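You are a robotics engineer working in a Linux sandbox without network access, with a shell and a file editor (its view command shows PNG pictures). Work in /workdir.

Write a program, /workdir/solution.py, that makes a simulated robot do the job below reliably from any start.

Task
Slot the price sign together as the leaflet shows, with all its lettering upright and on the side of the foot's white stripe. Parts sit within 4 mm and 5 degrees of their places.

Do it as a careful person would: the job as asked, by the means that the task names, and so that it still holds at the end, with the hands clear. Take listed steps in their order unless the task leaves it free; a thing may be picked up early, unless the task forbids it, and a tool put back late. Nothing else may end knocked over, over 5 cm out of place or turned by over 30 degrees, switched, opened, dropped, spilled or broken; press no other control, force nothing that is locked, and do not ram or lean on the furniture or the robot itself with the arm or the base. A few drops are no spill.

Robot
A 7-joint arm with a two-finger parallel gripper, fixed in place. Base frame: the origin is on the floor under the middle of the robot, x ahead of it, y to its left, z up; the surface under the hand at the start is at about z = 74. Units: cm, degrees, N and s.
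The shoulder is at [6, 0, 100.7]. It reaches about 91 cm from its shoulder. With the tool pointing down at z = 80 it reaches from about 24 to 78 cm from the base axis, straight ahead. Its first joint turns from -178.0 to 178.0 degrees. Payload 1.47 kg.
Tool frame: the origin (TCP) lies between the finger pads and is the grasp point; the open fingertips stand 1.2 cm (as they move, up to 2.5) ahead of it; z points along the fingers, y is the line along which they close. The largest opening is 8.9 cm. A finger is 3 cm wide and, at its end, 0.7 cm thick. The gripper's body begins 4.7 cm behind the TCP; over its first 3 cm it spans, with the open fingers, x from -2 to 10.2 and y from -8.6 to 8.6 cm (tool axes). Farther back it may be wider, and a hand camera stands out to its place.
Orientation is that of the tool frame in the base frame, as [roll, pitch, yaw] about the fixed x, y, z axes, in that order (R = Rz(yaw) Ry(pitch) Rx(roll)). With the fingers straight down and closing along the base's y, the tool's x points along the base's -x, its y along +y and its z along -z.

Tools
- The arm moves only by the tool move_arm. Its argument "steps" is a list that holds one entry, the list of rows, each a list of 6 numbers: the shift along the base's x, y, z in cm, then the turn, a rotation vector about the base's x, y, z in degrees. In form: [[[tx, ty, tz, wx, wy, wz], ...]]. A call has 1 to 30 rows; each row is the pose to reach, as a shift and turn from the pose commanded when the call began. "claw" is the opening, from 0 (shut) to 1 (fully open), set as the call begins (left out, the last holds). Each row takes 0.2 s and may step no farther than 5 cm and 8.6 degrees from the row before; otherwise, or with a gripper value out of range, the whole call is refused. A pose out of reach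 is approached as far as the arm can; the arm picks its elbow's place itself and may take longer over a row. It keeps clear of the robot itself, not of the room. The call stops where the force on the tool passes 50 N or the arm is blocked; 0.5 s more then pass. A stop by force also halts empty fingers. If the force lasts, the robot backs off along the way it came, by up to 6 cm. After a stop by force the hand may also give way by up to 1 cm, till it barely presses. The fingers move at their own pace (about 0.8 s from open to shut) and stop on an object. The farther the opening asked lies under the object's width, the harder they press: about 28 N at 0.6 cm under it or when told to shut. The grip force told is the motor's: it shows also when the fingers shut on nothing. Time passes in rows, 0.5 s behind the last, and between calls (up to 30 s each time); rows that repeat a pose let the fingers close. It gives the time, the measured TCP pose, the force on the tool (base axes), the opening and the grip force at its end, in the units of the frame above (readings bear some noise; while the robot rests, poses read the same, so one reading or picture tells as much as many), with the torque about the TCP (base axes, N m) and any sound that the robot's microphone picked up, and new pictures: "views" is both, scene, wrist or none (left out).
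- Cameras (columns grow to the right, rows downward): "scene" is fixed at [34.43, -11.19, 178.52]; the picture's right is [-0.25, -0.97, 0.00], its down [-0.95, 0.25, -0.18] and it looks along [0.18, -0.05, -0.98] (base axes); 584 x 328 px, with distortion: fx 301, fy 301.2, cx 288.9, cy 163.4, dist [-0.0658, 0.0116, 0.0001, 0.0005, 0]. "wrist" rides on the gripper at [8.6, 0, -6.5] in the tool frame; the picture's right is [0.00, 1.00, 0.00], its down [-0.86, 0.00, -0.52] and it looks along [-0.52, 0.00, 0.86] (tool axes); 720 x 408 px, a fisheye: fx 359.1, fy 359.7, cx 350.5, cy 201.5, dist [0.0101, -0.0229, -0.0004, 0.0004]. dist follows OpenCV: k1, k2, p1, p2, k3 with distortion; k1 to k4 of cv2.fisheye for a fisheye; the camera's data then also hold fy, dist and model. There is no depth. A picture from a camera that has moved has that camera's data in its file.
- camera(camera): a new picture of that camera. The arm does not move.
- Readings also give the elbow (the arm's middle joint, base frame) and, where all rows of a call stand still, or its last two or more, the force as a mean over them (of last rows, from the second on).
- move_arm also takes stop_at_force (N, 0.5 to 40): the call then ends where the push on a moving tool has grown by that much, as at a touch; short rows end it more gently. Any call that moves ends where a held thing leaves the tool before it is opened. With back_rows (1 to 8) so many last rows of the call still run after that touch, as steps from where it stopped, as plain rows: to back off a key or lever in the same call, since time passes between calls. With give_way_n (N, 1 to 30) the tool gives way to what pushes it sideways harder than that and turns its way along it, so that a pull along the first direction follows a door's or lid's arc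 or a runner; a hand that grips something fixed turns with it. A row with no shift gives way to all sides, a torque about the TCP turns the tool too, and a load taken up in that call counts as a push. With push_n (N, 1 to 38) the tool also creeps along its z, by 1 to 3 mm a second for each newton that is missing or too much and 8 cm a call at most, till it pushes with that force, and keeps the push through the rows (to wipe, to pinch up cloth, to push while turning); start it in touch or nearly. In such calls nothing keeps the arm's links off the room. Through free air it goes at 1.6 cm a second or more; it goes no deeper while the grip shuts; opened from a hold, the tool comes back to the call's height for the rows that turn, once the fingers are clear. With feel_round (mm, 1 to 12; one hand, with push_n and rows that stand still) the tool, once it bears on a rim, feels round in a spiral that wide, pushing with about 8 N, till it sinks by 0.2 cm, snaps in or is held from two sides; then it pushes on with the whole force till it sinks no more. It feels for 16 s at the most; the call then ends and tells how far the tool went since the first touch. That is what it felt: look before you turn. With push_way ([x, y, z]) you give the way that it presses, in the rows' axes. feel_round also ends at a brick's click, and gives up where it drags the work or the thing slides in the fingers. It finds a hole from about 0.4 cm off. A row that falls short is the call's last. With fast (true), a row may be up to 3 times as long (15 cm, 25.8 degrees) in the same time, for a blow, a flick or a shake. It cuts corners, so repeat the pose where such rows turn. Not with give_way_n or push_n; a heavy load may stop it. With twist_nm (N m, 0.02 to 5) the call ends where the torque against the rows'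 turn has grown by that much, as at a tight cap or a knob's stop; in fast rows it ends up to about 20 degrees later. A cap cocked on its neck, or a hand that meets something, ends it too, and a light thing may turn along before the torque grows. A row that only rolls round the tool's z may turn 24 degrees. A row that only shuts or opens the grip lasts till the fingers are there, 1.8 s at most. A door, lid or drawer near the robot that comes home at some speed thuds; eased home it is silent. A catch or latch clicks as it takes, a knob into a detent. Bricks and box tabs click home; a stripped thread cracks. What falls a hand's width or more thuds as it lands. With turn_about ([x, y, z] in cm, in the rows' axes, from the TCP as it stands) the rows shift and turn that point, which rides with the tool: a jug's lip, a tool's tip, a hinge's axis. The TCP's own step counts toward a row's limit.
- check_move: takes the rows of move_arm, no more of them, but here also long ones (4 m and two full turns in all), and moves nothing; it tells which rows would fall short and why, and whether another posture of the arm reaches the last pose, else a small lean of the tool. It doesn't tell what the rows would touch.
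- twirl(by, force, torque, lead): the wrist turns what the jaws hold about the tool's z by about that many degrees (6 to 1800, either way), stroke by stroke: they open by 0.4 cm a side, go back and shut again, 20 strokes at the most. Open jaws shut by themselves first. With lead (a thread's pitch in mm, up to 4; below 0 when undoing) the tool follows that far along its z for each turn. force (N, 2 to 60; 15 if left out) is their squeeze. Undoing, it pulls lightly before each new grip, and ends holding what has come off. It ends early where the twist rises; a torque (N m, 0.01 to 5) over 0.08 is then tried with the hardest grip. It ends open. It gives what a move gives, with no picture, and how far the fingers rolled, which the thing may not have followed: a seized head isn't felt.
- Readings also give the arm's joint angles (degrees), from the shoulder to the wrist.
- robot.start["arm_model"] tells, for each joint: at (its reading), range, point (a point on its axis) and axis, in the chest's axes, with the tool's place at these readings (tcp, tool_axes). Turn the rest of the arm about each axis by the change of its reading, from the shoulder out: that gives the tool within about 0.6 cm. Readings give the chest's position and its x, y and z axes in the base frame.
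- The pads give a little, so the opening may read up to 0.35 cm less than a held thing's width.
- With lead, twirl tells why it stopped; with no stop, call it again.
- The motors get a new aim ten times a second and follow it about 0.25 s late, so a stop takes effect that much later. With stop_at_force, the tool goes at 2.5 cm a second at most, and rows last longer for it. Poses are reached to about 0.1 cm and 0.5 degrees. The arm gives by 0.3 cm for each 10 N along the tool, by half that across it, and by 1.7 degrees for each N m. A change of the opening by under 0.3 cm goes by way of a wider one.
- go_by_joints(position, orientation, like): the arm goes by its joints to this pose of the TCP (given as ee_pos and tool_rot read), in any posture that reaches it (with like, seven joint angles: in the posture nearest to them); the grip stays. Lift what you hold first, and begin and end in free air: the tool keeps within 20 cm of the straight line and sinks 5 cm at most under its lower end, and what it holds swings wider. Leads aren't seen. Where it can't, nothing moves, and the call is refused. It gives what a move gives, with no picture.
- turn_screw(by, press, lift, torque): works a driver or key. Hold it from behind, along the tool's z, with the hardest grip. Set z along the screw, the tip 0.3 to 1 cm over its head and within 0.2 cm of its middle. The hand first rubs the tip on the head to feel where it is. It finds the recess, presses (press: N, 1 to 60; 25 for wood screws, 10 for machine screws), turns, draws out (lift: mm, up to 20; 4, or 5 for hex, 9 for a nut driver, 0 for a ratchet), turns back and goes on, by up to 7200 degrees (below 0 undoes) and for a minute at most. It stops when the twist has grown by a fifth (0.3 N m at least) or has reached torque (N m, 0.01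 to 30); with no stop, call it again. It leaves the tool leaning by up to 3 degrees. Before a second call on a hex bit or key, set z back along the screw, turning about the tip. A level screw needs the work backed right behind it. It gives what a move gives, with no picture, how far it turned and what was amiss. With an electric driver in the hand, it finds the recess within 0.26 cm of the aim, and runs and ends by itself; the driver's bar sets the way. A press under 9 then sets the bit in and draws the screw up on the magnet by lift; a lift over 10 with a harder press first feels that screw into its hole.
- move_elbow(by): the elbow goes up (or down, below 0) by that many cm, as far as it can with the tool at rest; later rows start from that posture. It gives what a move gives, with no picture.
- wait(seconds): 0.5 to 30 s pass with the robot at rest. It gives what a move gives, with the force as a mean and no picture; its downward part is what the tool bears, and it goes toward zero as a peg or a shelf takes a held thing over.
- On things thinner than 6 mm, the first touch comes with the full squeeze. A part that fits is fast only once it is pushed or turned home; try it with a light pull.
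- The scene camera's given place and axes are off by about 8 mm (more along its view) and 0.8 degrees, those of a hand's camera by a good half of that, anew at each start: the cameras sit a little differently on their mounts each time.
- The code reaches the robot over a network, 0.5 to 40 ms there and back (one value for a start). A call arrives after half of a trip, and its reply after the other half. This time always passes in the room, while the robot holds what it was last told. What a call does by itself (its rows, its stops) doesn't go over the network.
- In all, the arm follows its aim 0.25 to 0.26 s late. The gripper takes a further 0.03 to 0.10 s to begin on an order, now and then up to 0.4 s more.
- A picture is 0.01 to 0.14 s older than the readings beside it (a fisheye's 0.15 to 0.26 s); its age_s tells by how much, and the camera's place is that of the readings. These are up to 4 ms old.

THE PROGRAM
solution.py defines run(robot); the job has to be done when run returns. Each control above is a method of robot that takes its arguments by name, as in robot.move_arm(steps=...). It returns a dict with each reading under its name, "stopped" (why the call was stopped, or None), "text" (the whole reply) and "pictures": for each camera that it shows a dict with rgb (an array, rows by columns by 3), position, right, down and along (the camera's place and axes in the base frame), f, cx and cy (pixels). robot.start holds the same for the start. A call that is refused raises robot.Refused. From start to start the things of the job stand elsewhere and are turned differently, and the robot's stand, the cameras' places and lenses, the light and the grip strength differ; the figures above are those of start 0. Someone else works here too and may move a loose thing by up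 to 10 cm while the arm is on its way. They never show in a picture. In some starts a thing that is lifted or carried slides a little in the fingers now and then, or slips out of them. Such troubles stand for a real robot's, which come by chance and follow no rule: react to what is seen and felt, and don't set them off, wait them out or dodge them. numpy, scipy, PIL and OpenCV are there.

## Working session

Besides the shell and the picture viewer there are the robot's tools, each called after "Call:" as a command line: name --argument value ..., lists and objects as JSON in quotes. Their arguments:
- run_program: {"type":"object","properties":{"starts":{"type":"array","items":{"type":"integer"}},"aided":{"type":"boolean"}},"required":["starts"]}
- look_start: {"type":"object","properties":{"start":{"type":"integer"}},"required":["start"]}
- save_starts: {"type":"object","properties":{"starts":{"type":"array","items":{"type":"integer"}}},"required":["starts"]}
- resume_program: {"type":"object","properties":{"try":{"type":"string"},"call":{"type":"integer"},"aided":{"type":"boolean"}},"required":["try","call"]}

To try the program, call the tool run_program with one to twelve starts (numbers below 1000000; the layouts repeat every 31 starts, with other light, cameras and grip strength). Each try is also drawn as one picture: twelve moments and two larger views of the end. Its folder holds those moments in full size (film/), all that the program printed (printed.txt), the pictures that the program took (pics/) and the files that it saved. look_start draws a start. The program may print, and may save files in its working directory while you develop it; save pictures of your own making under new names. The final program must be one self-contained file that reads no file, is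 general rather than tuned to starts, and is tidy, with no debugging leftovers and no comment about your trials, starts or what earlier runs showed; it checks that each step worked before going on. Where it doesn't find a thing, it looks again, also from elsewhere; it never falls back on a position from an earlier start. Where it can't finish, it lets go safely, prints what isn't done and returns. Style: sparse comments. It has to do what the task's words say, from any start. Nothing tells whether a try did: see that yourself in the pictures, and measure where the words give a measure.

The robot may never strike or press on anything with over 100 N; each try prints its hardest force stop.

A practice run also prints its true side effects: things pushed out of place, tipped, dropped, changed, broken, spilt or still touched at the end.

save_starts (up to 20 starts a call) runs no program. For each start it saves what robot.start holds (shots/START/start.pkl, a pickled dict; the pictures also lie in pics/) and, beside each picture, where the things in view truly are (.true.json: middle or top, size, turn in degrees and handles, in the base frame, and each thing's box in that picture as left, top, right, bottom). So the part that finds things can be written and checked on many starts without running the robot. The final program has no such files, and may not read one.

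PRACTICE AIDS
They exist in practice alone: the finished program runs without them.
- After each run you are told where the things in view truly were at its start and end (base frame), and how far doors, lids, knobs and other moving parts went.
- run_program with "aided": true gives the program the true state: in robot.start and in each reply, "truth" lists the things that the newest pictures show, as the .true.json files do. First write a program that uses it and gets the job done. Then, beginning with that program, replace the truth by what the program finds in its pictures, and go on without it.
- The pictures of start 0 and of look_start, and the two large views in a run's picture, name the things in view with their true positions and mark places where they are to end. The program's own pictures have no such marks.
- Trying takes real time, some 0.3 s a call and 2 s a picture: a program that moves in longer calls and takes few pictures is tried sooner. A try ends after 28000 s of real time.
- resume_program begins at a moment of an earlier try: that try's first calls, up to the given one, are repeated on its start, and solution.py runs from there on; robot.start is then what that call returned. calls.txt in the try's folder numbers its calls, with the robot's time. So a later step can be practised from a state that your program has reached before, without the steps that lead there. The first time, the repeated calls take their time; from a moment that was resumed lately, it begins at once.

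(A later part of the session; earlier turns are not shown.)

```bash
cd /workdir; sed -n 195,262p src/g_job.py; cat src/f_plan.py
```

```text
            if part.kind != "upright" or abs(excess) > 0.3:
                break
            # Only its width tells which of an upright's faces is up.
            part.pose = part.pose @ turn("z", 90)
        self.planner.failures.append(tool)
        raise Trouble(f"the fingers did not get the {part.name} squarely")

    @staticmethod
    def squared(hold):
        """The hold as the closed pads force it: centred between them and flat against them."""
        axis = hold[:3, abs(hold[1, :3]).argmax()]
        hold = spin(np.degrees(np.cross(axis, [0, np.sign(axis[1]), 0]))) @ hold
        return shift(y=-hold[1, 3]) @ hold

    def set_ceiling(self):
        tops = [apply(part.pose, part.shape.corners)[:, 2].max() for part in self.scene.known]
        self.arm.ceiling = max([TABLE + CLUTTER] + [top + 2.5 for top in tops])

    def lookout(self, goal, joints):
        """A pose beside the socket's mouth from which the held part doesn't hide the sign."""
        arm = self.arm
        tool = arm.within_reach(shift(z=goal.depth + 3) @ goal.pose @ inv(self.hold), 0.5)
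        ways = [-tool[:2, 2]] if self.held.kind == "upright" else [goal.pose[:2, 1], -goal.pose[:2, 1]]
        for way in sorted(ways, key=lambda way: way @ tool[:2, 3]) if goal.foot else ():
            path = [shift(*way / norm(way) * step) @ tool for step in (3, 5.5, 8)]
            if (arm.slack(path[-1]) > 0.5 and arm.follow(joints, path + arm.ladder(path[-1])) is not None
                    and arm.depth_at_back(*arm.outline(path[-1])) < 0
                    and all(gap_to(*arm.outline(pose), self.scene.boxes()) > 0.8 for pose in path)):
                return path[-1]
        return tool

    def sight(self, goals, again):
        """Go to the easiest of the goals and check the hold and the sign from beside it."""
        arm, scene = self.arm, self.scene
        for attempt in range(2):
            _, goal, joints = self.planner.choose_goal(self.held, goals, inv(self.hold), self.width)
            if goal is None:
                raise Trouble(f"the {self.held.name} can't be brought to its place")
            lookout = self.lookout(goal, joints)
            if again and not attempt and apart(arm.tool, lookout)[0] < 15 and apart(arm.tool, lookout)[1] < 30:
                view = arm.move(placed(lookout, [*arm.aim[:2, 3], lookout[2, 3]]), lookout, look=True)
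            else:
                view = arm.travel(lookout, joints, look=True)
            self.check_hold(view, goal)
            if not goal.foot:
                break
            fit = scene.fit(scene.foot, [view], 0.3, screens=self.screens)
            note('sign', fit.change, f'{fit.seen:.0f} {fit.match:.2f} {fit.tint:.2f}')
            if fit.good and (again or attempt or apart(scene.foot.pose, fit.pose)[0] > 0.25):
                scene.put(scene.foot, fit.pose)
            if fit.good or attempt:
                break
            self.find_sign()
        return goal

    def put(self, goals):
        """Carry the held part to the easiest of the goals, lower it in and let go."""
        step = 0.22 if self.held.kind in BAYS else 0.4
        for attempt, (x, y) in enumerate([(0, 0), (0, 0), (0, 1), (0, -1), (1, 0), (-1, 0)]):
            goal = self.sight(goals, attempt > 0)
            try:
                if self.lower(goal._replace(place=shift(x * step, y * step) @ goal.place)):
                    return self.let_go(goal)
            except Trouble:
                # What slips out over its socket may well have slid home.
                if goal.foot and "left the tool" in (self.arm.stopped or ""):
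                    return self.let_go(goal)
                raise


Grip = namedtuple("Grip", "pose width cost seats")
Plan = namedtuple("Plan", "cost grip rock opening joints")
Push = namedtuple("Push", "tool step rolls")


class Goal(namedtuple("Goal", "place foot depth", defaults=(None, 0.0))):
    """A place on the foot, with the depth of its socket, or else a pose on the table."""

    @property
    def pose(self):
        return self.foot.pose @ self.place if self.foot else self.place


def hand_at(heading, lean, x, z):
    return turn("z", heading) @ shift(x, 0, z) @ turn("y", lean) @ DOWN


def grips_from_above(part):
    size = 2 * part.shape.half
    if part.kind == "header":
        for heading, lean, x in itertools.product((0, 180), (0, 15, 30), (0, -4, 4)):
            yield Grip(hand_at(heading, lean, x, 1.8), size[1], lean / 20 + abs(x), x == 0)
    if part.kind in BAYS:
        for heading, lean in itertools.product((0, 180), (0, 12)):
            yield Grip(hand_at(heading, lean, 0, 3.1), size[1], lean / 8, True)
    if part.kind == "price":
        for heading, lean in itertools.product((90, 270), (0, 20, 35)):
            yield Grip(hand_at(heading, lean, 0, 1.9), size[0], lean / 40, False)


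def grips_along(part, frame):
    """Grips from the frame's -x side. A slanted hand can turn a part from lying to standing on end, and back."""
    depth, width, length = 2 * part.shape.half @ abs(frame[:3, :3])
    end = 4.0 if part.kind == "header" else length / 2 - 0.9
    for lean, shallow, z in itertools.product((45, 55, 35, 15, 0, -25), (0, 0.9), (0.7, 2.2, 4.0, 6.0, -2.5, -5.0)):
        if abs(z) > end or shallow and depth < 2:
            continue
        seats = part.kind == "upright" and lean > 30 and 0 < z < 5 and not shallow
        pose = frame @ hand_at(0, lean - 90, min(depth - 0.2, 2.6) - shallow - depth / 2 - finger_drop(width, lean), z)
        yield Grip(pose, width, 0.6 * (lean != 45) + 0.7 * abs(z - 0.7) + 2 * (not seats) + 2 * shallow, seats)


@functools.lru_cache(maxsize=None)
def grips(part):
    """Poses of the tool in the part's frame; with some of them the part can't go into the sign."""
    frames = [part.shape.lengthwise @ end @ turn("z", roll) for end in (ALONE, DOWN) for roll in (0, 90, 180, 270)]
    if part.kind == "price":
        frames += [way @ turn("z", 90) for way in LOOKALIKES]
    return list(grips_from_above(part)) + [grip for frame in frames for grip in grips_along(part, frame)]


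def stages(part):
    """The attitudes in which the part rests on the table, by how many grips they are from the sign."""
    if part.kind == "upright":
        return [[turn("y", 90) @ turn("z", roll) for roll in (0, 90, 180, 270)]]
    return [[ALONE], [turn("y", 90), turn("y", -90)], [turn("x", angle) for angle in (90, -90, 180)]]


def suits(part, attitude, grip):
    """Whether the hand comes from above and clears the table when the part rests in this attitude."""
    tool = shift(z=abs(attitude[2, :3]) @ part.shape.half) @ attitude @ grip.pose
    points, radii = hand_points(grip.width + 1.3)
    return tool[2, 2] < -0.5 and (apply(tool, points)[:, 2] - radii).min() > 0.1


def rockings(part, pose, grip, boxes):
    """Ways to close on the part, the easiest first: (how that turns it, cost, opening).

    For more reach, the closing fingers can tip a standing part a little or swivel a lying one.
    """
    yield ALONE, 0, min(8.8, grip.width + 2.4)
    yield ALONE, 1.2, grip.width + 1.3
    if part.kind != "upright" and grip.seats and pose[2, 2] > 0.99:
        for angle in (-5, 5, -9, 9):
            yield shift(z=-1.8) @ turn("x", angle) @ shift(z=1.8), abs(angle) / 5, grip.width + 2.6
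    elif (pose @ grip.pose)[2, 2] < -0.5 and abs(pose[2, :3]) @ part.shape.half < 2:
        for angle in (-10, 10, -18, 18, -30, 30, -42, 42):
            rock = shift(*grip.pose[:3, 3]) @ spin(pose[2, :3] * angle) @ shift(*-grip.pose[:3, 3])
            opening = min(8.8, grip.width + max(2.6, abs(angle) / 7))
            points, radii = hand_points(opening)
            if (gap_to(apply(pose @ rock, part.shape.edges[::4, 0]), 0, boxes) > 0.5
                    and gap_to(apply(rock @ grip.pose, points), radii, [(ALONE, part.shape.half)]) > 0.2):
                yield rock, abs(angle) / 10, opening
    yield ALONE, 2.6, grip.width + 0.8


def seat_goals(part, foot, place):
    top = FOOT.half[2] + 2 * UPRIGHT.half[2] + TENON
    depth = top - place[2, 3] + part.shape.half[2] if part.kind in BAYS else TENON
    return [Goal(place @ way, foot, depth) for way in (LOOKALIKES if part.kind == "upright" else [ALONE])]


def stop_short(part, goal, tool):
    """How far above its seat a slat has to be let go, because the hand doesn't fit between the uprights."""
    if not goal.foot or part.kind not in BAYS:
        return 0.0
    tenon_tops = goal.pose[2, 3] - part.shape.half[2] + goal.depth
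    return max(0.0, tenon_tops - 6.0 + 5 * norm(tool[:2, 2]) - tool[2, 3])


def overhang(part, pose, tool):
    """How far the hand has to go straight up to be clear of the part."""
    return max(1.5, 1.3 * (apply(pose, part.shape.corners)[:, 2].max() - tool[2, 3]))


class Planner:
    def __init__(self, arm, scene):
        self.arm, self.scene, self.failures = arm, scene, []

    def doubt(self, tool):
        """Cost of trying a pick again that has failed before; inf after two failures."""
        count = sum(norm((tool - other)[:3, 3]) < 2.5 and apart(tool, other)[1] < 25 for other in self.failures)
        return 1.5 * count if count < 2 else np.inf

    def awkwardness(self, tool, lift, opening, boxes):
        """Cost of having the hand at this pose and this much above it; inf if it can't be there."""
        slack = min(self.arm.slack(tool), self.arm.slack(shift(z=lift) @ tool)) if tool[2, 2] < -0.5 else 0
        if slack < 0.3:
            return np.inf
        points, radii = hand_points(opening)
        points = apply(tool, points)
        lowest = (points[:, 2] - radii).min() - self.scene.camera.table
        if lowest < 0.1 or self.arm.depth_at_back(points, radii) > 0:
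            return np.inf
        gap = gap_to(points, radii, boxes)
        return np.inf if gap < 0.1 else 2 * max(0, 1.2 - gap) + max(0, 1.8 - slack) + max(0, slack - 38) / 3

    def open_above(self, tool, opening, boxes):
        """Whether the hand can come down to this pose from the travelling height."""
        points, radii = hand_points(opening)
        return all(gap_to(apply(pose, points), radii, boxes) > 0 for pose in self.arm.ladder(tool))

    def goal_cost(self, part, goal, hand, width):
        tool = goal.pose @ hand
        short = stop_short(part, goal, tool)
        boxes = [] if goal.foot and part.kind in BAYS else self.scene.boxes(part)
        lift = goal.depth + 0.6 - short if goal.foot else overhang(part, goal.pose, tool)
        return self.awkwardness(shift(z=short) @ tool, lift, width + 1.4, boxes)

    def choose_goal(self, part, goals, hand, width):
        """The easiest of these goals with this hold: (cost, goal, joints above it)."""
        best = np.inf, None, None
        rough = sorted(((self.goal_cost(part, goal, hand, width), goal) for goal in goals), key=lambda g: g[0])
        for cost, goal in rough[:6]:
            if cost < best[0]:
                joints, strain = self.arm.posture(shift(z=goal.depth + 0.6) @ goal.pose @ hand, self.scene.boxes(part))
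                best = min(best, (cost + strain, goal, joints), key=lambda option: option[0])
        return best

    def holds(self, part, goals, among):
        """Those of the grips with which the part can be brought to one of the goals, that cost included."""
        for grip in among:
            cost = min([self.goal_cost(part, goal, grip.pose, grip.width)
                        for goal in goals if grip.seats or not goal.foot], default=np.inf)
            if cost < np.inf:
                yield grip._replace(cost=grip.cost + cost)

    def picks(self, part, pose, among):
        """Plans, still without a posture, for taking the part from this pose with these grips."""
        boxes = self.scene.boxes(part)
        for grip in among:
            best, (points, radii) = Plan(np.inf, grip, None, None, None), hand_points(grip.width + 0.3)
            for rock, cost, opening in rockings(part, pose, grip, boxes):
                if cost > best.cost + 0.2:
                    break
                tool = pose @ rock @ grip.pose
                cost += self.awkwardness(tool, overhang(part, pose, tool), opening, boxes) + self.doubt(tool)
                if cost < best.cost and gap_to(apply(tool, points), radii, boxes) > -0.1:
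                    best = Plan(cost, grip, rock, opening, None)
            if best.cost < np.inf:
                yield best._replace(cost=best.cost + grip.cost)

    def plan(self, part, goals):
        """The easiest way to take the part so that it can be brought to one of these goals, or None."""
        best, boxes = None, self.scene.boxes(part)
        plans = self.picks(part, part.pose, self.holds(part, goals, grips(part)))
        for plan in sorted(plans, key=lambda plan: plan.cost)[:20]:
            if best and plan.cost > best.cost:
                break
            tool = part.pose @ plan.rock @ plan.grip.pose
            if self.open_above(tool, plan.opening, boxes + part.boxes):
                joints, strain = self.arm.posture(tool, boxes)
                cost = plan.cost + strain + self.choose_goal(part, goals, plan.grip.pose, plan.grip.width)[0]
                if cost < (best.cost if best else np.inf):
                    best = plan._replace(cost=cost, joints=joints)
        return best

    def spots(self, part, near, attitudes, keep_clear=()):
        """Free places on the table where the part can be set down in these attitudes, the handiest first."""
        table, boxes, found = self.scene.camera.table, self.scene.boxes(part) + list(keep_clear), []
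        length = abs(attitudes[0][0, :3]) @ part.shape.boxes[-1]
        for x, y, yaw in grid(np.arange(38.0, 66, 4), np.arange(-44.0, 20, 4), np.arange(0, 360, 30)):
            line = apply(shift(x, y, table + 1) @ turn("z", yaw), grid(np.linspace(-length, length, 9), [0], [0]))
            gap = gap_to(line, 1.5, boxes) if self.on_free_table(line) else 0
            if gap > 3:
                found.append((max(0, 8 - gap) + norm([x, y] - near[:2, 3]) / 15 + abs(np.hypot(x, y) - 52) / 10, x, y, yaw))
        for (_, x, y, yaw), attitude in itertools.product(sorted(found)[:240], attitudes):
            yield Goal(shift(x, y, table + abs(attitude[2, :3]) @ part.shape.half) @ turn("z", yaw) @ attitude)

    def staging(self, part, goals):
        """The part and spots to set it down, as far on its way to the goals as one grip gets it; or None."""
        at_hand = [plan.grip for plan in self.picks(part, part.pose, grips(part))]
        for attitudes in stages(part) if at_hand else ():
            onward = [grip for grip in grips(part) if any(suits(part, attitude, grip) for attitude in attitudes)]
            onward = sorted(self.holds(part, goals[::1 + len(goals) // 12], onward), key=lambda grip: grip.cost)[:8]
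            goals = first(60, (spot for spot in self.spots(part, part.pose, attitudes)
                               if any(plan.cost < onward[0].cost + 2 for plan in self.picks(part, spot.pose, onward))))
            spots = first(24, (spot for spot in goals if any(self.holds(part, [spot], at_hand))))
            if spots and self.plan(part, spots):
                return part, spots
        return None

    def clearing(self, part):
        """A loose part close beside this one and spots to set it aside, or None."""
        for other in self.scene.known:
            if other is not part and other.loose and self.scene.gap(part, other) < 2.5:
                spots = first(24, self.spots(other, other.pose, stages(other)[0]))
                if self.plan(other, spots):
                    return other, spots
        return None

    def shove(self, part):
        """How shut fingers can push a hemmed-in part to where it can be gripped, or None."""
        boxes, table, middle = self.scene.boxes(part), self.scene.camera.table, part.pose[:3, 3]
        rim, axis = apply(part.pose, part.shape.edges[:, 0]), (part.pose @ part.shape.lengthwise)[:3, 2]
        least = [min(0.3, gap_to(rim, 0, [box]) - 0.15) for box in boxes]

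        def effort(step):
            return min([plan.cost for plan in self.picks(part, shift(*step) @ part.pose, grips(part))], default=np.inf)

        def workable(tool, step):
            path = [shift(*step * k) @ tool for k in np.linspace(0, 1, 8)]
            return (all(self.awkwardness(pose, 6, 0, boxes) < np.inf for pose in path)
                    and self.open_above(tool, 0, boxes + part.boxes)
                    and self.arm.follow(self.arm.posture(tool, boxes)[0], path) is not None)

        blocked, enough = set(), min(8, effort(np.zeros(3)) - 1)
        for distance, side in itertools.product(np.arange(2.0, 23, 2), (0, 180, 90, 270)):
            way = turn("z", heading_of(axis) + side)[:3, 0]
            step, extent = way * distance, ((middle - rim) @ way).max()
            swept = np.vstack([rim + step - way * back for back in np.arange(0, 2, 0.25)])
            if side in blocked or any(gap_to(swept, gap, [box]) < 0 for box, gap in zip(boxes, least)):
                blocked.add(side)
                continue
            if not self.on_free_table(np.array([middle + step + way * extent])) or effort(step) > enough:
                continue
            height = middle[2] - extent * axis[2] * (axis @ way) - 0.3
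            for heading, lean, lift in itertools.product((0, 180, 90, 270), (0, 25, -25), (0, 0.3)):
                hand = hand_at(heading_of(way) + heading, lean, 0, 0)
                tips = apply(hand, box_corners((1.5, 1.3, 0)) + [0, 0, finger_reach(0)])
                point = middle - way * (extent + 0.6 + (tips @ way).max())
                tool = shift(*point[:2], max(height, table + 0.25) + lift - tips[:, 2].min()) @ hand
                if workable(tool, step + 0.9 * way):
                    return Push(tool, step + 0.9 * way, False)
        # Where the fingers can't get behind an upright, they roll it over by its top.
        for side, along, heading, lean in itertools.product((90, 270), (0, -4, 4), (0, 180), (0, 25)):
            way = turn("z", heading_of(axis) + side)[:3, 0]
            top = shift(*middle + along * axis + 0.45 * way + [0, 0, 1.05])
            tool = top @ hand_at(heading_of(axis) + heading, lean, 0, 0) @ shift(1.5 * (lean > 0), 0, -finger_reach(0))
            if (part.kind == "upright" and gap_to(rim + 1.2 * way, 0, boxes) > 0.5
                    and gap_to(rim + 3 * way, 0, boxes) > 0.5 and workable(tool, 3.6 * way)):
                return Push(tool, 3.6 * way, True)
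        return None

    def on_free_table(self, points):
        """Whether the first look round showed bare table, or only the sign's own parts, at these points."""
        cells = np.round((points[:, :2] - [AREA_X[0], AREA_Y[0]]) / CELL).astype(int)
        inside = ((cells >= 0) & (cells < self.scene.free.shape)).all()
        return inside and self.scene.free[cells[:, 0], cells[:, 1]].all()

    def viewpoint(self, point, azimuths, slant, distance):
        """The easiest pose from which the camera looks at the point, heading along one of these azimuths."""
        best, options = (np.inf, None, None), []
        for azimuth, roll in itertools.product(azimuths, range(0, 360, 45)):
            eye = shift(*point) @ turn("z", azimuth) @ turn("y", 180 - slant) @ turn("z", roll)
            for extra in range(0, 21, 2):
                tool = eye @ shift(z=-distance - extra) @ inv(EYE)
                if self.arm.headroom(tool) > 0:
                    break
            if (self.arm.slack(tool) > 2 and tool[2, 2] < -0.3 and norm(tool[:2, 3]) > 28
                    and self.arm.depth_at_back(*self.arm.outline(tool)) < 0):
                options.append((extra / 10 + 0.4 * abs(np.sin(np.radians(roll))) + apart(tool, self.arm.tool)[1] / 150, tool))
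        for cost, tool in sorted(options, key=lambda option: option[0])[:10]:
            if cost < best[0]:
                joints, strain = self.arm.posture(tool, self.scene.boxes())
                best = min(best, (cost + strain, tool, joints), key=lambda option: option[0])
        return best[1:]
```

```bash
cd /workdir; cat src/c_search.py src/e_scene.py
```

```text
CELL = 0.4
AREA_X, AREA_Y = np.arange(22, 90, CELL), np.arange(-76, 40, CELL)
ON_TABLE, ANY_WAY = (3, 3, 0, 0, 0, 6), (2, 2, 2, 8, 8, 8)
Face = namedtuple("Face", "contrast sharpness patch")


def footprint_map(views, colour, heights, boxes=()):
    """For each table cell, how well an upright column there shows the colour in all views."""
    cells = grid(AREA_X, AREA_Y)
    total, weight = np.full(len(cells), 3e-6), np.full(len(cells), 1e-5)
    for view in views:
        columns = [np.c_[cells, np.full(len(cells), z)] for z in heights]
        trust = view.sees(columns[-1], boxes) / ((columns[-1] - view.pose[:3, 3]) ** 2).sum(1)
        total += trust * np.min([view.colour_at(colour, column) for column in columns], 0)
        weight += trust
    return (total / weight).reshape(len(AREA_X), -1).astype(np.float32)


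def blank_out(chart, boxes, margin, value):
    for pose, half in boxes:
        corners = apply(pose, box_corners(np.array(half) + margin))
        cells = np.round((corners[:, 1::-1] - [AREA_Y[0], AREA_X[0]]) / CELL).astype(np.int32)
        cv2.fillConvexPoly(chart, cv2.convexHull(cells), value)


def rectangles(chart, half, count):
    """The best places (x, y, yaw) for a rectangle on the chart, with nothing like it just around."""
    size = int((norm(half) + 2) / CELL)
    offsets = grid(*[np.arange(-size, size + 1) * CELL] * 2)
    best, yaws = np.full(chart.shape, -1.0), np.zeros(chart.shape)
    for yaw in np.arange(0, 180, 3 if max(half) > 10 else 5):
        outside = (abs(offsets @ turn("z", yaw)[:2, :2]) - half).max(1).reshape(2 * size + 1, -1)
        inner, ring = np.clip(0.5 - outside / CELL, 0, 1), (outside > 0.6) & (outside < 1.6)
        score = cv2.filter2D(chart, -1, (inner / inner.sum() - ring / ring.sum()).astype(np.float32))
        yaws[score > best] = yaw
        best = np.maximum(best, score)
    for _ in range(count):
        i, j = np.unravel_index(best.argmax(), best.shape)
        if best[i, j] < 0.2:
            return
        yield AREA_X[i], AREA_Y[j], yaws[i, j]
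        cv2.circle(best, (int(j), int(i)), int(max(2.5, max(half) / 2) / CELL), -1.0, -1)


def search(views, shape, floor, taken):
    """Fits of the shape resting as it usually does at height floor, away from the boxes already taken."""
    extent = abs(shape.at_rest[:3, :3]) @ shape.half
    top = floor + 2 * extent[2]
    chart = footprint_map(views, shape.colour, (max(floor + 0.2, top - 2.9), top - 0.2))
    blank_out(chart, [(pose, half) for pose, half in taken if pose[2, 3] + half[2] > floor + 1.2], 0.3, 0.1)
    for x, y, yaw in rectangles(chart, extent[:2], 4):
        for along in (0, TENON, -TENON) if shape is UPRIGHT else (0,):
            pose = shift(x, y, floor + extent[2]) @ turn("z", yaw) @ shape.at_rest @ shift(z=along)
            fit = Fit([(shape, ALONE)], pose, views, ON_TABLE, 1.2, taken)
            yield fit
            if fit.match > 0.65:
                break


class Traces:
    """What some views show of a colour over the free table that the known parts don't account for."""

    def __init__(self, views, colour, parts, free):
        self.views, self.images, self.table = views, [], views[0].camera.table
        borders = cv2.findContours(np.uint8(free), cv2.RETR_LIST, cv2.CHAIN_APPROX_NONE)[0]
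        borders = [np.c_[AREA_X[cells[:, 0, 1]], AREA_Y[cells[:, 0, 0]], np.full(len(cells), self.table)]
                   for cells in borders if len(cells) > 60]
        for view in views:
            image = view.likeness(colour) - 0.5
            mask = cv2.fillPoly(np.zeros(image.shape, np.uint8), [np.int32(view.project(b)) for b in borders], 1)
            image = np.minimum(image, mask)
            known = [(apply(part.pose, part.shape.edges[:, 0]), part.shape.colour == colour) for part in parts]
            known += [(apply(pose, box_corners(half)), False) for pose, half in finger_boxes(view.tool, view.opening)[:4]]
            for points, alike in known:
                mask = np.zeros(image.shape, np.uint8)
                cv2.fillConvexPoly(mask, cv2.convexHull(view.project(points).astype(np.int32)), 1)
                mask = cv2.dilate(mask, np.ones((5, 5), np.uint8)) > 0
                image[mask] = 0 if alike else np.maximum(image[mask], 0)
            image[[0, -1]] = image[:, [0, -1]] = 0
            self.images.append(image)

    def votes(self, points):
        return np.array([view.sample(image, view.project(points)) for view, image in zip(self.views, self.images)])

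    def at(self, points):
        votes = self.votes(points)
        return votes.mean(0) + np.minimum(votes.min(0), 0)

    def places(self, part):
        """Where to look for the part: where it was, unless it has clearly gone, and where most of its colour shows."""
        if part.last_pose is not None and self.at(apply(part.last_pose, part.shape.edges[:, 0] * 0.9)).mean() > -0.05:
            yield part.last_pose[:3, 3]
        heights = self.table + np.array([0.5, 1.5, 3, 5, 7, 10, 14, 19])
        support = self.at(grid(AREA_X, AREA_Y, heights)).reshape(len(AREA_X), len(AREA_Y), -1)
        chart = cv2.GaussianBlur(np.interp(support.max(2), (0.09, 0.22), (0, 1)), (0, 0), 2 / CELL)
        for _ in range(3):
            i, j = np.unravel_index(chart.argmax(), chart.shape)
            if chart[i, j] < 0.08:
                return
            yield np.array([AREA_X[i], AREA_Y[j], heights[support[i, j].argmax()]])
            cv2.circle(chart, (int(j), int(i)), int(10 / CELL), 0.0, -1)

    def guess(self, shape, point, random):
        """A pose near the point at which the shape's rim lies on the colour and its body covers it, in all views."""
        rim = shape.edges[random.choice(len(shape.edges), 60), 0]
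        rim -= 0.15 * np.sign(rim)
        places = point + random.uniform(-1, 1, (100000, 3)) * (shape.half.max() + 5)
        places = places[places[:, 2] > self.table]
        support = self.at(places)
        sights = [(view.pose[:3, 3], place) for view, votes in zip(self.views, self.votes(places))
                  for place in places[(support > 0.05) & (votes > 0.25)][:25]]
        eyes, aims = np.reshape(sights, (-1, 2, 3)).transpose(1, 0, 2)
        places = places[np.argsort(-support)[:1500]]
        angles = np.c_[random.choice((0, 90), (len(places), 2)), random.uniform(0, 180, len(places))]
        turns = Rotation.from_euler("xyz", angles, degrees=True)
        for spread in np.geomspace(1, 0.04, 14):
            axes = turns.as_matrix()
            offsets = rim @ axes.transpose(0, 2, 1)
            places[:, 2] = np.maximum(places[:, 2], self.table + 0.15 - offsets[..., 2].min(1))
            enter, leave = passage((eyes - places[:, None]) @ axes, (aims - eyes) @ axes, shape.corners.max(0) + 0.1)
            scores = self.at(places[:, None] + offsets).mean(1) + 0.7 * (enter < leave).sum(1) / (len(eyes) + 1)
            best = np.tile(np.argsort(-scores)[:50], 20)
            noise = random.normal(size=(len(best), 6)) * spread * (np.arange(len(best)) >= 50)[:, None]
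            places = places[best] + 2 * noise[:, :3]
            turns = Rotation.from_rotvec(noise[:, 3:] * 2.5 / shape.half.max()) * turns[best]
        return shift(*places[0]) @ spin(turns[0].as_rotvec(degrees=True))


def see_face(view, shape, pose, boxes):
    """The middle of the face on the part's -y as this view shows it; None if it doesn't show it well."""
    width = min(7.0, shape.half[0] - 1.1)
    across, heights = np.linspace(-width, width, int(20 * width) + 1), np.linspace(-1.1, 1.1, 23)
    points = apply(pose, grid(across, [-shape.half[1] - 0.01], heights))
    middle = points.mean(0)
    along, up = view.project(middle + pose[:3, [0, 2]].T) - view.project(middle)
    sharpness = abs(along[0] * up[1] - along[1] * up[0]) / max(norm(along), norm(up))
    if sharpness < 4.5 or view.sees(points, list(boxes) + [(pose, shape.half)]).mean() < 0.98:
        return None
    tone = view.sample(view.tones(), view.project(points))[:, 2].reshape(len(across), -1)
    patch = tone - np.median(tone, 0)
    return Face(np.percentile(abs(patch[:, 2:]), 96), sharpness, patch)


def resemblance(patch, other):
    return cv2.matchTemplate(np.ascontiguousarray(patch), other[5:-5, 3:-3], cv2.TM_CCOEFF_NORMED).max()


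LETTERED = ("name", "price", "header")


class Part:
    """A loose part has a pose; one that sits in the sign also has a place, its pose on the foot."""

    def __init__(self, name, shape, kind, pose=None):
        self.name, self.shape, self.kind = name, shape, kind
        self.pose, self.last_pose, self.place = pose, None, None
        self.lettering, self.facing_known, self.checked = None, False, False

    @property
    def loose(self):
        return self.place is None and self.kind not in ("foot", "rest")

    @property
    def boxes(self):
        return [] if self.pose is None else [(self.pose, half) for half in self.shape.boxes[:2]]


class Scene:
    def __init__(self, camera):
        self.camera = camera
        self.foot, self.header = Part("foot", FOOT, "foot"), Part("header", HEADER, "header")
        self.uprights = [Part("upright", UPRIGHT, "upright") for _ in MORTISES]
        self.slats = [Part(f"{colour} {kind} slat", Shape(colour, half, 0.2), kind)
                      for colour in ROWS for kind, half in SLAT_HALVES.items()]
        self.rests = {kind: Part(f"{kind} slat rest", shape, "rest") for kind, shape in RESTS.items()}
        self.parts = [self.foot, *self.slats, *self.rests.values(), self.header, *self.uprights]
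        self.free, self.random = None, np.random.default_rng(0)

    @property
    def seated(self):
        return [part for part in self.parts if part.place is not None]

    @property
    def known(self):
        return [part for part in self.parts if part.pose is not None]

    def boxes(self, *without):
        return [box for part in self.parts if part not in without for box in part.boxes]

    @staticmethod
    def gap(part, other):
        return gap_to(apply(part.pose, part.shape.edges[:, 0]), 0, other.boxes)

    def put(self, part, pose):
        part.pose, part.last_pose = pose, part.last_pose if pose is None else pose
        if part is self.foot:
            for other in self.seated:
                other.pose = None if pose is None else pose @ other.place

    def fit(self, part, views, reach, pose=None, screens=()):
        """Fit a loose part near the given or the known pose; the foot with what sits on it, unless that is askew."""
        pose, own = part.pose if pose is None else pose, [(part.shape, ALONE)]
        riders = self.seated if part is self.foot else []
        boxes = self.boxes(part, *riders) + list(screens)
        fit = Fit(own + [(rider.shape, rider.place) for rider in riders], pose, views, ON_TABLE, reach, boxes)
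        if riders and fit.match < 0.7:
            boxes += [(pose @ rider.place, rider.shape.half + [0.3, 0.3, 0]) for rider in riders]
            alone = Fit(own, pose, views, ON_TABLE, reach, boxes)
            if alone.good and alone.match > 0.7 and alone.seen > 60:
                return alone
        return fit

    def confirm(self, part, views, screens=()):
        for reach in (0.4, 1.2):
            fit = self.fit(part, views, reach, screens=screens)
            if fit.good:
                self.put(part, fit.pose)
                return True
        return False

    def glimpses(self, part, pose, views, reach):
        """The edges of a part in each view that shows it, however badly the views agree."""
        freedom = (2, 2, 2 if reach > 0.5 else 0.05, 0, 0, 3)
        fits = [Fit([(part.shape, ALONE)], pose, [view], freedom, reach, self.boxes(part)) for view in views]
        return [fit.found[0] for fit in fits if fit.good]

    def calibrate(self, views, reaches):
        for reach in reaches:
            sightings = [(part, self.glimpses(part, part.pose, views, reach)) for part in self.known
                         if part.kind != "rest"]
            calibrate(self.camera, [(part, edges) for part, edges in sightings if edges])

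    def get_bearings(self, views):
        """Learn the camera's colour cast from the table and its mount from the foot."""
        points = grid(np.arange(36.0, 78), np.arange(-55.0, 12), [TABLE])
        tones = np.vstack([view.sample(view.tones(), view.project(points[view.sees(points)])) for view in views])
        self.camera.cast = np.median(tones[tones[:, 0] < np.percentile(tones[:, 0], 60)], 0)

        def support(pose):
            return sum(edges["weight"].sum() for edges in self.glimpses(self.foot, pose, views, 1.5))

        self.foot.pose = max((fit.pose for fit in self.candidates(self.foot, views)), key=support, default=None)
        self.calibrate(views, (1.5, 1.0, 0.6))
        self.foot.pose = None

    def chart_table(self, views):
        """Mark the table that is free of other things, and where these begin at its back."""
        chart = footprint_map(views, "table", [self.camera.table], [(pose, half + 0.5) for pose, half in self.boxes()])
        taken = cv2.medianBlur(np.uint8(chart < 0.25), 3)
        blank_out(chart, self.boxes(), 2.5, 1.0)
        self.free = cv2.erode(np.uint8(chart > 0.5) & 1 - taken, np.ones((5, 5), np.uint8)) > 0
        solid = cv2.morphologyEx(taken, cv2.MORPH_OPEN, np.ones((5, 5), np.uint8)) & (AREA_X > 72)[:, None]
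        front = np.where(solid, AREA_X[:, None], 86.5).min(0).clip(73, 86.5)
        self.camera.back = cv2.erode(front[None], np.ones((1, 11), np.uint8))[0] - 0.5

    def update(self, views, parts, screens=()):
        """Confirm these parts, and search for those that may be taken to rest in the usual way. Returns the lost."""
        lost = [part for part in parts if part.pose is None or not self.confirm(part, views, screens)]
        for part in lost:
            self.put(part, None)
        for part in lost + lost:
            if part.pose is None and (part.last_pose is None or part.kind in ("foot", "rest")):
                self.find(part, views)
        return [part for part in lost if part.pose is None]

    def candidates(self, part, views):
        table, others = self.camera.table, self.boxes(part)
        if part.kind == "rest":
            for slat, slot in itertools.product(self.slats, (-1, 0, 1)):
                if part is self.rests[slat.kind] and slat.pose is not None and slat.place is None:
                    pose = slat.pose @ shift(y=slot * SLOT_PITCH)
                    yield self.fit(part, views, 0.3, placed(pose, [*pose[:2, 3], table + part.shape.half[2]]))
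        elif part.kind == "foot" and self.seated:
            for found, way in itertools.product(search(views, FOOT, table, others), (ALONE, ABOUT)):
                yield self.fit(part, views, 1.2, found.pose @ way)
        else:
            yield from search(views, part.shape, table + (SLOT_FLOOR if part.kind in BAYS else 0), others)
            for slat, slot in itertools.product(self.slats, (-2, -1, 1, 2)):
                if slat.kind == part.kind and slat.pose is not None and slat.place is None:
                    yield self.fit(part, views, 0.3, slat.pose @ shift(y=slot * SLOT_PITCH))

    def find(self, part, views):
        fit = max(self.candidates(part, views), key=lambda fit: fit.merit, default=None)
        if fit is None or not fit.good:
            return
        pose = fit.pose
        if part is self.foot and not self.seated:
            pose = min((pose, pose @ ABOUT), key=lambda way: self.hole_tone(way, views))
        self.put(part, pose)
        part.facing_known = part.kind not in LETTERED

    def hole_tone(self, foot, views):
        """Brightness where the middle mortise would be, against the wood beside it."""
        points = apply(foot, grid([MORTISES[1]], (0, -2, 2), [FOOT.half[2]]))
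        tones = [view.sample(view.tones(), view.project(points))[:, 2] for view in views if view.sees(points).all()]
        return np.mean([tone[0] - tone[1:].mean() for tone in tones] or [0])

    def find_any_way(self, part, views, point):
        """Search near the point for a part that may lie or lean in any way."""
        shape, boxes = part.shape, self.boxes(part)
        traces, fits = Traces(views, shape.colour, self.known, self.free), []
        for _ in range(4):
            guess = traces.guess(shape, point, self.random) @ shape.lengthwise
            for roll in (0, 45, 90, 135) if shape.colour == "wood" else (0,):
                pose = guess @ turn("z", roll) @ inv(shape.lengthwise)
                for reach in (1.0, 0.5):
                    fit = Fit([(shape, ALONE)], pose, views, ANY_WAY, reach, boxes)
                    pose = fit.pose
                fits += [fit] * bool(fit.good)
            if any(fit.match > 0.8 for fit in fits):
                break
        if not fits:
            return
        fit = max(fits, key=lambda fit: fit.match)
        axis = fit.pose[:3, abs(fit.pose[2, :3]).argmax()]
        flat = spin(np.degrees(np.cross(axis, [0, 0, np.sign(axis[2])]))) @ fit.pose
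        flat = placed(flat, [*fit.pose[:2, 3], self.camera.table + (abs(flat[2, :3]) * shape.boxes).sum(1).max()])
        lying = self.fit(part, views, 0.4, flat)
        note('any way', part.name, fit.pose[:3, 3], fit.pose[2, :3], f'{fit.match:.2f} lying {lying.match:.2f}', len(fits))
        if apart(flat, fit.pose)[0] < 0.35 and apart(flat, fit.pose)[1] < 8 and lying.match > fit.match - 0.07:
            fit = lying
        if fit.match > 0.57:
            self.put(part, fit.pose)
            part.facing_known = part.kind not in LETTERED

    def read_facings(self, views):
        """Tell front from back by the lettering, and up from down by how that looked when it was first read."""
        for part in self.known:
            if part.facing_known:
                continue
            faces = [[see_face(view, part.shape, part.pose @ way, self.boxes(part)) for view in views] for way in (ALONE, ABOUT)]
            front, back = [max((face.contrast for face in side if face), default=0) for side in faces]
            if max(front, back) < 0.33 or abs(front - back) < 0.15:
                continue
            pose = part.pose @ (ALONE if front > back else ABOUT)
            patch = max(filter(None, faces[int(front < back)]), key=lambda face: face.sharpness).patch
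            if part.lettering is None:
                part.lettering = patch
            else:
                note('read', part.name, resemblance(patch, part.lettering), resemblance(patch[::-1, ::-1], part.lettering))
                if resemblance(patch[::-1, ::-1], part.lettering) > resemblance(patch, part.lettering) + 0.06 * pose[2, 2]:
                    pose = pose @ DOWN
            self.put(part, pose)
            part.facing_known = True

    def misfit(self, part, views):
        """How many tolerances the part is from its place in the sign, and its pose; inf if it isn't seen near there."""
        base = shift(z=-part.shape.half[2])
        rise = 0.03 if part.checked else 2
        freedom = (0.2, 0.03, rise, 0.5, 3, 0.3) if part.kind in BAYS else (0.03, 0.03, rise, 3, 3, 1)
        for reach in (0.3, 1.0):
            fit = Fit([(part.shape, inv(base))], part.pose @ base, views, freedom, reach, self.boxes(part), self.foot.pose)
            note('inspect', part.name, fit.change, f'{fit.seen:.0f} {fit.match:.2f} {fit.tint:.2f}')
            if fit.good:
                pose = fit.pose @ inv(base)
                distance, angle = apart(pose, part.pose)
                lean = np.degrees(norm(pose[:2, 2])) if part.kind == "upright" else 0
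                return max(distance / 0.4, angle / 5, lean / 2), pose
        return np.inf, None
```

```bash
cd /workdir; cat src/b_view.py; cat dev/lib.py; cat dev/ed.py
```

```text
class Camera:
    """What is learnt about the wrist camera and the table: mount error, colour cast, height."""

    def __init__(self):
        self.offset, self.mount = None, np.eye(4)
        self.table = TABLE
        self.cast = None
        self.back = np.full(len(AREA_Y), 78.0)


class View:
    def __init__(self, camera, picture, tool, opening):
        self.camera, self.tool, self.opening = camera, tool, opening
        self.rgb = picture["rgb"].astype(np.float32)
        if camera.offset is None:
            camera.offset = apply(inv(tool), picture["position"])
        self.nominal = shift(*apply(tool, camera.offset))
        axes = np.array([picture["right"], picture["down"], picture["along"]]).T
        self.nominal[:3, :3] = Rotation.from_matrix(axes).as_matrix()
        self.focal = np.array([picture["f"], picture["fy"]])
        self.middle = np.array([picture["cx"], picture["cy"]])
        self.distortion = np.r_[picture["dist"][3::-1], 1.0]
        self.maps = {}

    @property
    def pose(self):
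        return self.nominal @ self.camera.mount

    def project(self, points):
        local = apply(inv(self.pose), points)
        radius = np.hypot(local[..., 0], local[..., 1]) + 1e-9
        angle = np.arctan2(radius, local[..., 2])
        bent = angle * np.polyval(self.distortion, np.minimum(angle, 1.3) ** 2)
        return local[..., :2] * (bent / radius)[..., None] * self.focal + self.middle

    def slope(self, points, normals):
        """Pixels that an edge moves along its normal for each cm that its point moves."""
        moved = self.project(points[:, None] + np.eye(3) * 0.01) - self.project(points)[:, None]
        return (moved * normals[:, None]).sum(2) / 0.01

    def sees(self, points, boxes=()):
        pixels = self.project(points)
        size = np.array(self.rgb.shape[1::-1])
        seen = ((pixels > 3) & (pixels < size - 4)).all(1)
        seen &= norm((pixels - self.middle) / self.focal, axis=1) < 0.97
        for pose, half in finger_boxes(self.tool, self.opening) + list(boxes):
            starts = apply(inv(pose), points)
            rays = apply(inv(pose), self.pose[:3, 3]) - starts
            enter, leave = passage(starts, rays, half)
            seen &= (np.minimum(leave, 1) - np.maximum(enter, 0)) * norm(rays, axis=1) < 0.05
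        return seen

    def tones(self):
        """Log red/green, log blue/green and log green."""
        if "tones" not in self.maps:
            red, green, blue = cv2.split(np.log(cv2.GaussianBlur(self.rgb, (0, 0), 0.8) + 5))
            self.maps["tones"] = cv2.merge([red - green, blue - green, green])
        return self.maps["tones"]

    def likeness(self, colour):
        if colour not in self.maps:
            red, blue, _ = cv2.split(self.tones() - self.camera.cast)
            margin = {
                "wood": np.minimum.reduce([(red - 0.6 * blue - 0.15) * 5, (red - 0.13) * 6, (0.85 - red) * 3,
                                           (blue + 0.6) * 3]),
                "red": (red + 0.7 * np.minimum(blue, 0) - 0.62) * 2.5,
                "yellow": (-blue - np.maximum(red, 0.22) - 0.02) * 4,
                "blue": (blue - 0.6 * np.maximum(red, 0) - 0.21) * 3,
                "table": np.minimum(0.13 - red, 0.2 - abs(blue)) * 8,
            }[colour]
            self.maps[colour] = np.clip(0.5 + margin, 0, 1).astype(np.float32)
        return self.maps[colour]

    def sample(self, image, pixels):
        flat = pixels.reshape(-1, 2).astype(np.float32)
        padded = np.resize(flat, (len(flat) // 256 + 1, 256, 2))
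        values = cv2.remap(image, padded, None, cv2.INTER_LINEAR, borderMode=cv2.BORDER_REPLICATE)
        return values.reshape(-1, *image.shape[2:])[:len(flat)].reshape(pixels.shape[:-1] + image.shape[2:])

    def colour_at(self, colour, points):
        return self.sample(self.likeness(colour), self.project(points))

    def find_edges(self, shape, pose, radius, boxes, outline):
        """Where the shape's edge samples lie in the picture: by its colour's outline, or by any contrast."""
        edges = shape.edges @ pose[:3, :3].T
        points = edges[:, 0] + pose[:3, 3]
        sight = self.pose[:3, 3] - points
        facing = (edges[:, 2:] * sight[:, None]).sum(2) / norm(sight, axis=1)[:, None]
        keep = (facing.max(1) > 0.06) & ((facing.min(1) < 0) | (not outline))
        keep[keep] = self.sees(points[keep], list(boxes) + [(pose, box - 0.03) for box in shape.boxes])
        edges, points = edges[keep], points[keep]
        pixels = self.project(points)
        along = self.project(points + edges[:, 1] * 0.05) - pixels
        along /= norm(along, axis=1)[:, None] + 1e-9
        normals = along[:, ::-1] * [1, -1]
        outward = self.project(points + (edges[:, 2] + edges[:, 3]) * 0.05) - pixels
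        normals *= np.where((normals * outward).sum(1) < 0, -1, 1)[:, None]

        steps = np.arange(-radius - 1.5, radius + 1.51, 0.5)
        line = pixels[:, None] + normals[:, None] * steps[:, None]
        image = self.likeness(shape.colour) if outline else self.rgb
        profile = sum(self.sample(image, line + along[:, None] * k) for k in (-1.5, 0, 1.5)) / 3
        if outline:
            strength = (profile[:, :-4] - profile[:, 4:]) / 0.15
        else:
            strength = norm(profile[:, :-4] - profile[:, 4:], axis=2) / (4 + 0.04 * profile.mean((1, 2)))[:, None]
        steps, rows = steps[2:-2], np.arange(len(points))
        peak = (strength[:, 1:-1] >= strength[:, :-2]) & (strength[:, 1:-1] > strength[:, 2:])
        merit = peak * np.sqrt(np.maximum(strength[:, 1:-1], 0)) * np.exp(-0.5 * (steps[1:-1] / radius) ** 2)
        best = merit.argmax(1) + 1
        left, top, right = (strength[rows, best + k] for k in (-1, 0, 1))
        offset = steps[best] + np.clip(0.25 * (left - right) / (left - 2 * top + right - 1e-6), -0.5, 0.5)
        weight = np.clip(top / 3, 0, 1) * (top > 1) * peak[rows, best - 1]
        on_table = points[:, 2] < self.camera.table + 0.3
        return dict(view=self, points=shape.edges[keep, 0], pixels=pixels + normals * offset[:, None],
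                    normals=normals, weight=weight, trust=np.where(on_table, 0.25, 1.0))


def misses(found, pose):
    view, points = found["view"], apply(pose, found["points"])
    miss = ((found["pixels"] - view.project(points)) * found["normals"]).sum(1)
    return miss, view.slope(points, found["normals"]), points


def motion_rows(slope, points, frame):
    """Change of each miss for a shift (cm) and turn (degrees) about and along the frame's axes."""
    arm = np.cross(points - frame[:3, 3], slope)
    return np.hstack([slope @ frame[:3, :3], np.radians(arm @ frame[:3, :3])])


def nudge(change):
    return shift(*change[:3]) @ spin(change[3:])


class Fit:
    """The pose at which rigidly joined shapes best match the edges in some views.

    pieces are (shape, pose in the whole); freedom is the spread allowed for each shift and turn
    in the axes of `axes`; reach is how far (cm) an edge may lie from where it is expected.
    """

    def __init__(self, pieces, pose, views, freedom, reach, boxes=(), axes=None):
        self.pieces, self.views = pieces, views
        frame = placed(np.eye(4) if axes is None else axes, pose[:3, 3])
        freedom = np.array(freedom, float)
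        prior = np.diag(1 / np.maximum(freedom, 1e-5) ** 2)
        change, self.pose = np.zeros(6), pose
        for stage in (reach, reach * 0.6, reach * 0.3, 0, 0):
            self.found = []
            for view, (shape, place) in itertools.product(views, pieces):
                others = [(self.pose @ p, box - 0.03) for s, p in pieces if p is not place for box in s.boxes]
                scale = view.focal[0] / norm((self.pose @ place)[:3, 3] - view.pose[:3, 3])
                radius = np.clip(round(stage * scale), 3, 40) if stage else max(2, round(0.18 * scale))
                found = view.find_edges(shape, self.pose @ place, radius, others + list(boxes), stage > 0)
                found.update(points=apply(place, found["points"]), spread=radius / 3, leeway=max(1, 0.13 * scale))
                self.found.append(found)
            for _ in range(3):
                matrix, vector = prior.copy(), -prior @ change
                for found in self.found:
                    miss, slope, points = misses(found, self.pose)
                    rows = motion_rows(slope, points, placed(frame, self.pose[:3, 3]))
                    weight = found["weight"] * found["trust"] / (1 + (miss / found["spread"]) ** 2)
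                    matrix += rows.T @ (rows * weight[:, None])
                    vector += rows.T @ (miss * weight)
                change += np.linalg.solve(matrix, vector)
                self.pose = frame @ nudge(change) @ inv(frame) @ pose
        self.change, self.strayed = change, norm(change[:3]) > 3 * reach + 0.3
        self.judge(boxes)

    def judge(self, boxes):
        """match: the least share, over the part's axes, of expected edges that were met. tint: colour agreement."""
        met, expected, tints = np.zeros(3), np.zeros(3), []
        for found in self.found:
            miss, slope, _ = misses(found, self.pose)
            share = (slope @ self.pose[:3, :3]) ** 2
            share *= (found["trust"] / (share.sum(1) + 1e-9))[:, None]
            expected += share.sum(0)
            met += share[(abs(miss) < found["leeway"]) & (found["weight"] > 0)].sum(0)
        self.seen, self.met = expected.sum(), met.sum()
        self.match = min([self.met / (self.seen + 1e-9)] + list((met + 1) / (expected + 1)))
        for view, (shape, place) in itertools.product(self.views, self.pieces[:1]):
            pose = self.pose @ place
            inside = apply(pose, shape.half * grid(*[np.linspace(-0.85, 0.85, 7 if h > 2 else 2) * min(1, h / 2)
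                                                     for h in shape.half]))
            tints.extend(view.colour_at(shape.colour, inside[view.sees(inside, boxes)]))
        self.tint = float(np.mean(tints)) if tints else 0.0

    @property
    def good(self):
        least_tint = 0.25 if self.pieces[0][0].colour == "wood" and self.match > 0.75 else 0.55
        return self.seen > 25 and self.match > 0.5 and self.tint > least_tint and not self.strayed

    @property
    def merit(self):
        return self.match * min(self.tint, 0.8) * min(self.seen, 300) ** 0.5


def calibrate(camera, sightings):
    """Adjust the camera's mount, the table's height and the poses of parts lying on it, all together."""
    count = 7 + 3 * len(sightings)
    prior = np.diag(1 / np.r_[0.6, 0.6, 1.0, 0.6, 0.6, 0.6, 1.0, np.full(count - 7, 50.0)] ** 2)
    for _ in range(4):
        so_far = np.r_[camera.mount[:3, 3], turn_between(np.eye(4), camera.mount), camera.table - TABLE]
        matrix, vector = prior.copy(), -prior @ np.r_[so_far, np.zeros(count - 7)]
        for i, (part, edges) in enumerate(sightings):
            for found in edges:
                miss, slope, points = misses(found, part.pose)
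                rows = np.zeros((len(miss), count))
                rows[:, :6] = -motion_rows(slope, points, found["view"].pose)
                own = motion_rows(slope, points, shift(*part.pose[:3, 3]))
                rows[:, 6], rows[:, 7 + 3 * i:10 + 3 * i] = own[:, 2], own[:, [0, 1, 5]]
                weight = found["weight"] * found["trust"] / (1 + (miss / max(0.5, np.median(abs(miss)))) ** 2)
                matrix += rows.T @ (rows * weight[:, None])
                vector += rows.T @ (miss * weight)
        change = np.linalg.solve(matrix, vector)
        camera.mount = camera.mount @ nudge(change[:6])
        camera.table += change[6]
        for (part, _), (x, y, yaw) in zip(sightings, change[7:].reshape(-1, 3)):
            part.pose = placed(turn("z", yaw) @ part.pose, part.pose[:3, 3] + [x, y, change[6]])
import glob,pickle,sys,os
exec(''.join(open(f).read() for f in sorted(glob.glob('/workdir/src/[a-y]*.py'))))
np.set_printoptions(precision=2,suppress=True,linewidth=170)
def oldviews(d,cam):
    out=[]
    for s in pickle.load(open(d+'/shots.pkl','rb')):
        T=shift(*s['p']); T[:3,:3]=s['R']; out.append(View(cam,s['pic'],T,s['w']))
    return out
def yawof(T): return np.degrees(np.arctan2(T[1,0],T[0,0]))
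def draw(v,fits,scale=1):
    im=cv2.resize(np.clip(v.rgb,0,255).astype('u1')[...,::-1],None,fx=scale,fy=scale,interpolation=cv2.INTER_CUBIC).copy()
    for fit in fits:
        for f in fit.found:
            if f['view'] is not v: continue
            m,_,P=misses(f,fit.pose)
            for u,mm,w in zip(v.project(P),m,f['weight']):
                cv2.circle(im,tuple(int(k) for k in np.round((u+.5)*scale-.5)),0 if scale<2 else 1,(0,255,0) if abs(mm)<1 and w>0 else (255,0,255),-1)
    return im
from mont import mont
def loadlog(d):
    log=pickle.load(open(d+'/log.pkl','rb'))
    for _,_,r in log:
        if isinstance(r,dict):
            for p in (r.get('pictures') or {}).values():
                if isinstance(p['rgb'],bytes): p['rgb']=cv2.imdecode(np.frombuffer(p['rgb'],'u1'),1)
    return log
def toolof(r):
    T=shift(*r['ee_pos']); T[:3,:3]=Rotation.from_euler('xyz',r['tool_rot'],degrees=True).as_matrix(); return T
def logviews(d,cam,start=False):
    out=[]
    for n,(name,kw,r) in enumerate(loadlog(d)):
        if isinstance(r,dict) and 'wrist' in (r.get('pictures') or {}) and 'ee_pos' in r and (start or n):
            v=View(cam,r['pictures']['wrist'],toolof(r),r['gripper_width']); v.n=n; out.append(v)
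    return out
def note(*a): print(*a)
def calib(run):
    """camera + scene after the first survey, cached"""
    f=f'../runs/{run}/calib.pkl'
    cam=Camera(); V=logviews('../runs/'+run,cam); sc=Scene(cam)
    if os.path.exists(f):
        d=pickle.load(open(f,'rb')); cam.__dict__.update(d[0])
        for p,(pose,k) in zip(sc.parts,d[1]): p.pose,p.facing_known=pose,k
        sc.free=d[2]
    else:
        v=V[:4]; sc.get_bearings(v); lost=sc.update(v,list(sc.parts)); sc.calibrate(V[:6],(0.6,0.3)); sc.update(v,lost); sc.chart_table(v); sc.read_facings(v)
        pickle.dump((cam.__dict__,[(p.pose,p.facing_known) for p in sc.parts],sc.free),open(f,'wb'))
    return cam,sc,{v.n:v for v in V}
def seat(sc,n,foot=None):
    """mark the first n steps as done"""
    if foot is not None: sc.foot.pose=shift(*foot[:3])@turn('z',foot[3])
    slats=[shift(BAYS[s.kind],0,1.4+(2*(i//2)+1)*2.3) for i,s in enumerate(sc.slats)]
    for p,pl in list(zip(sc.uprights+sc.slats,[shift(x,0,8.4) for x in MORTISES]+slats))[:n]: p.place=pl; p.checked=True
    sc.put(sc.foot,sc.foot.pose)
def lastfoot(run,line):
    import re
    L=open(f'../runs/{run}/trace.txt').read().split('\n')[:line]
    m=re.match(r'foot \[(.*?)\] (.*)',[l for l in L if l.startswith('foot [')][-1]); return [*map(float,m[1].split()),float(m[2])]
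def sub(f,a,b):
    s=open('/workdir/src/'+f).read(); assert s.count(a)==1,(f,a,s.count(a)); open('/workdir/src/'+f,'w').write(s.replace(a,b))
def between(f,a,b,new):
    s=open('/workdir/src/'+f).read(); i=s.index(a); j=s.index(b,i); open('/workdir/src/'+f,'w').write(s[:i]+new+s[j:])
```

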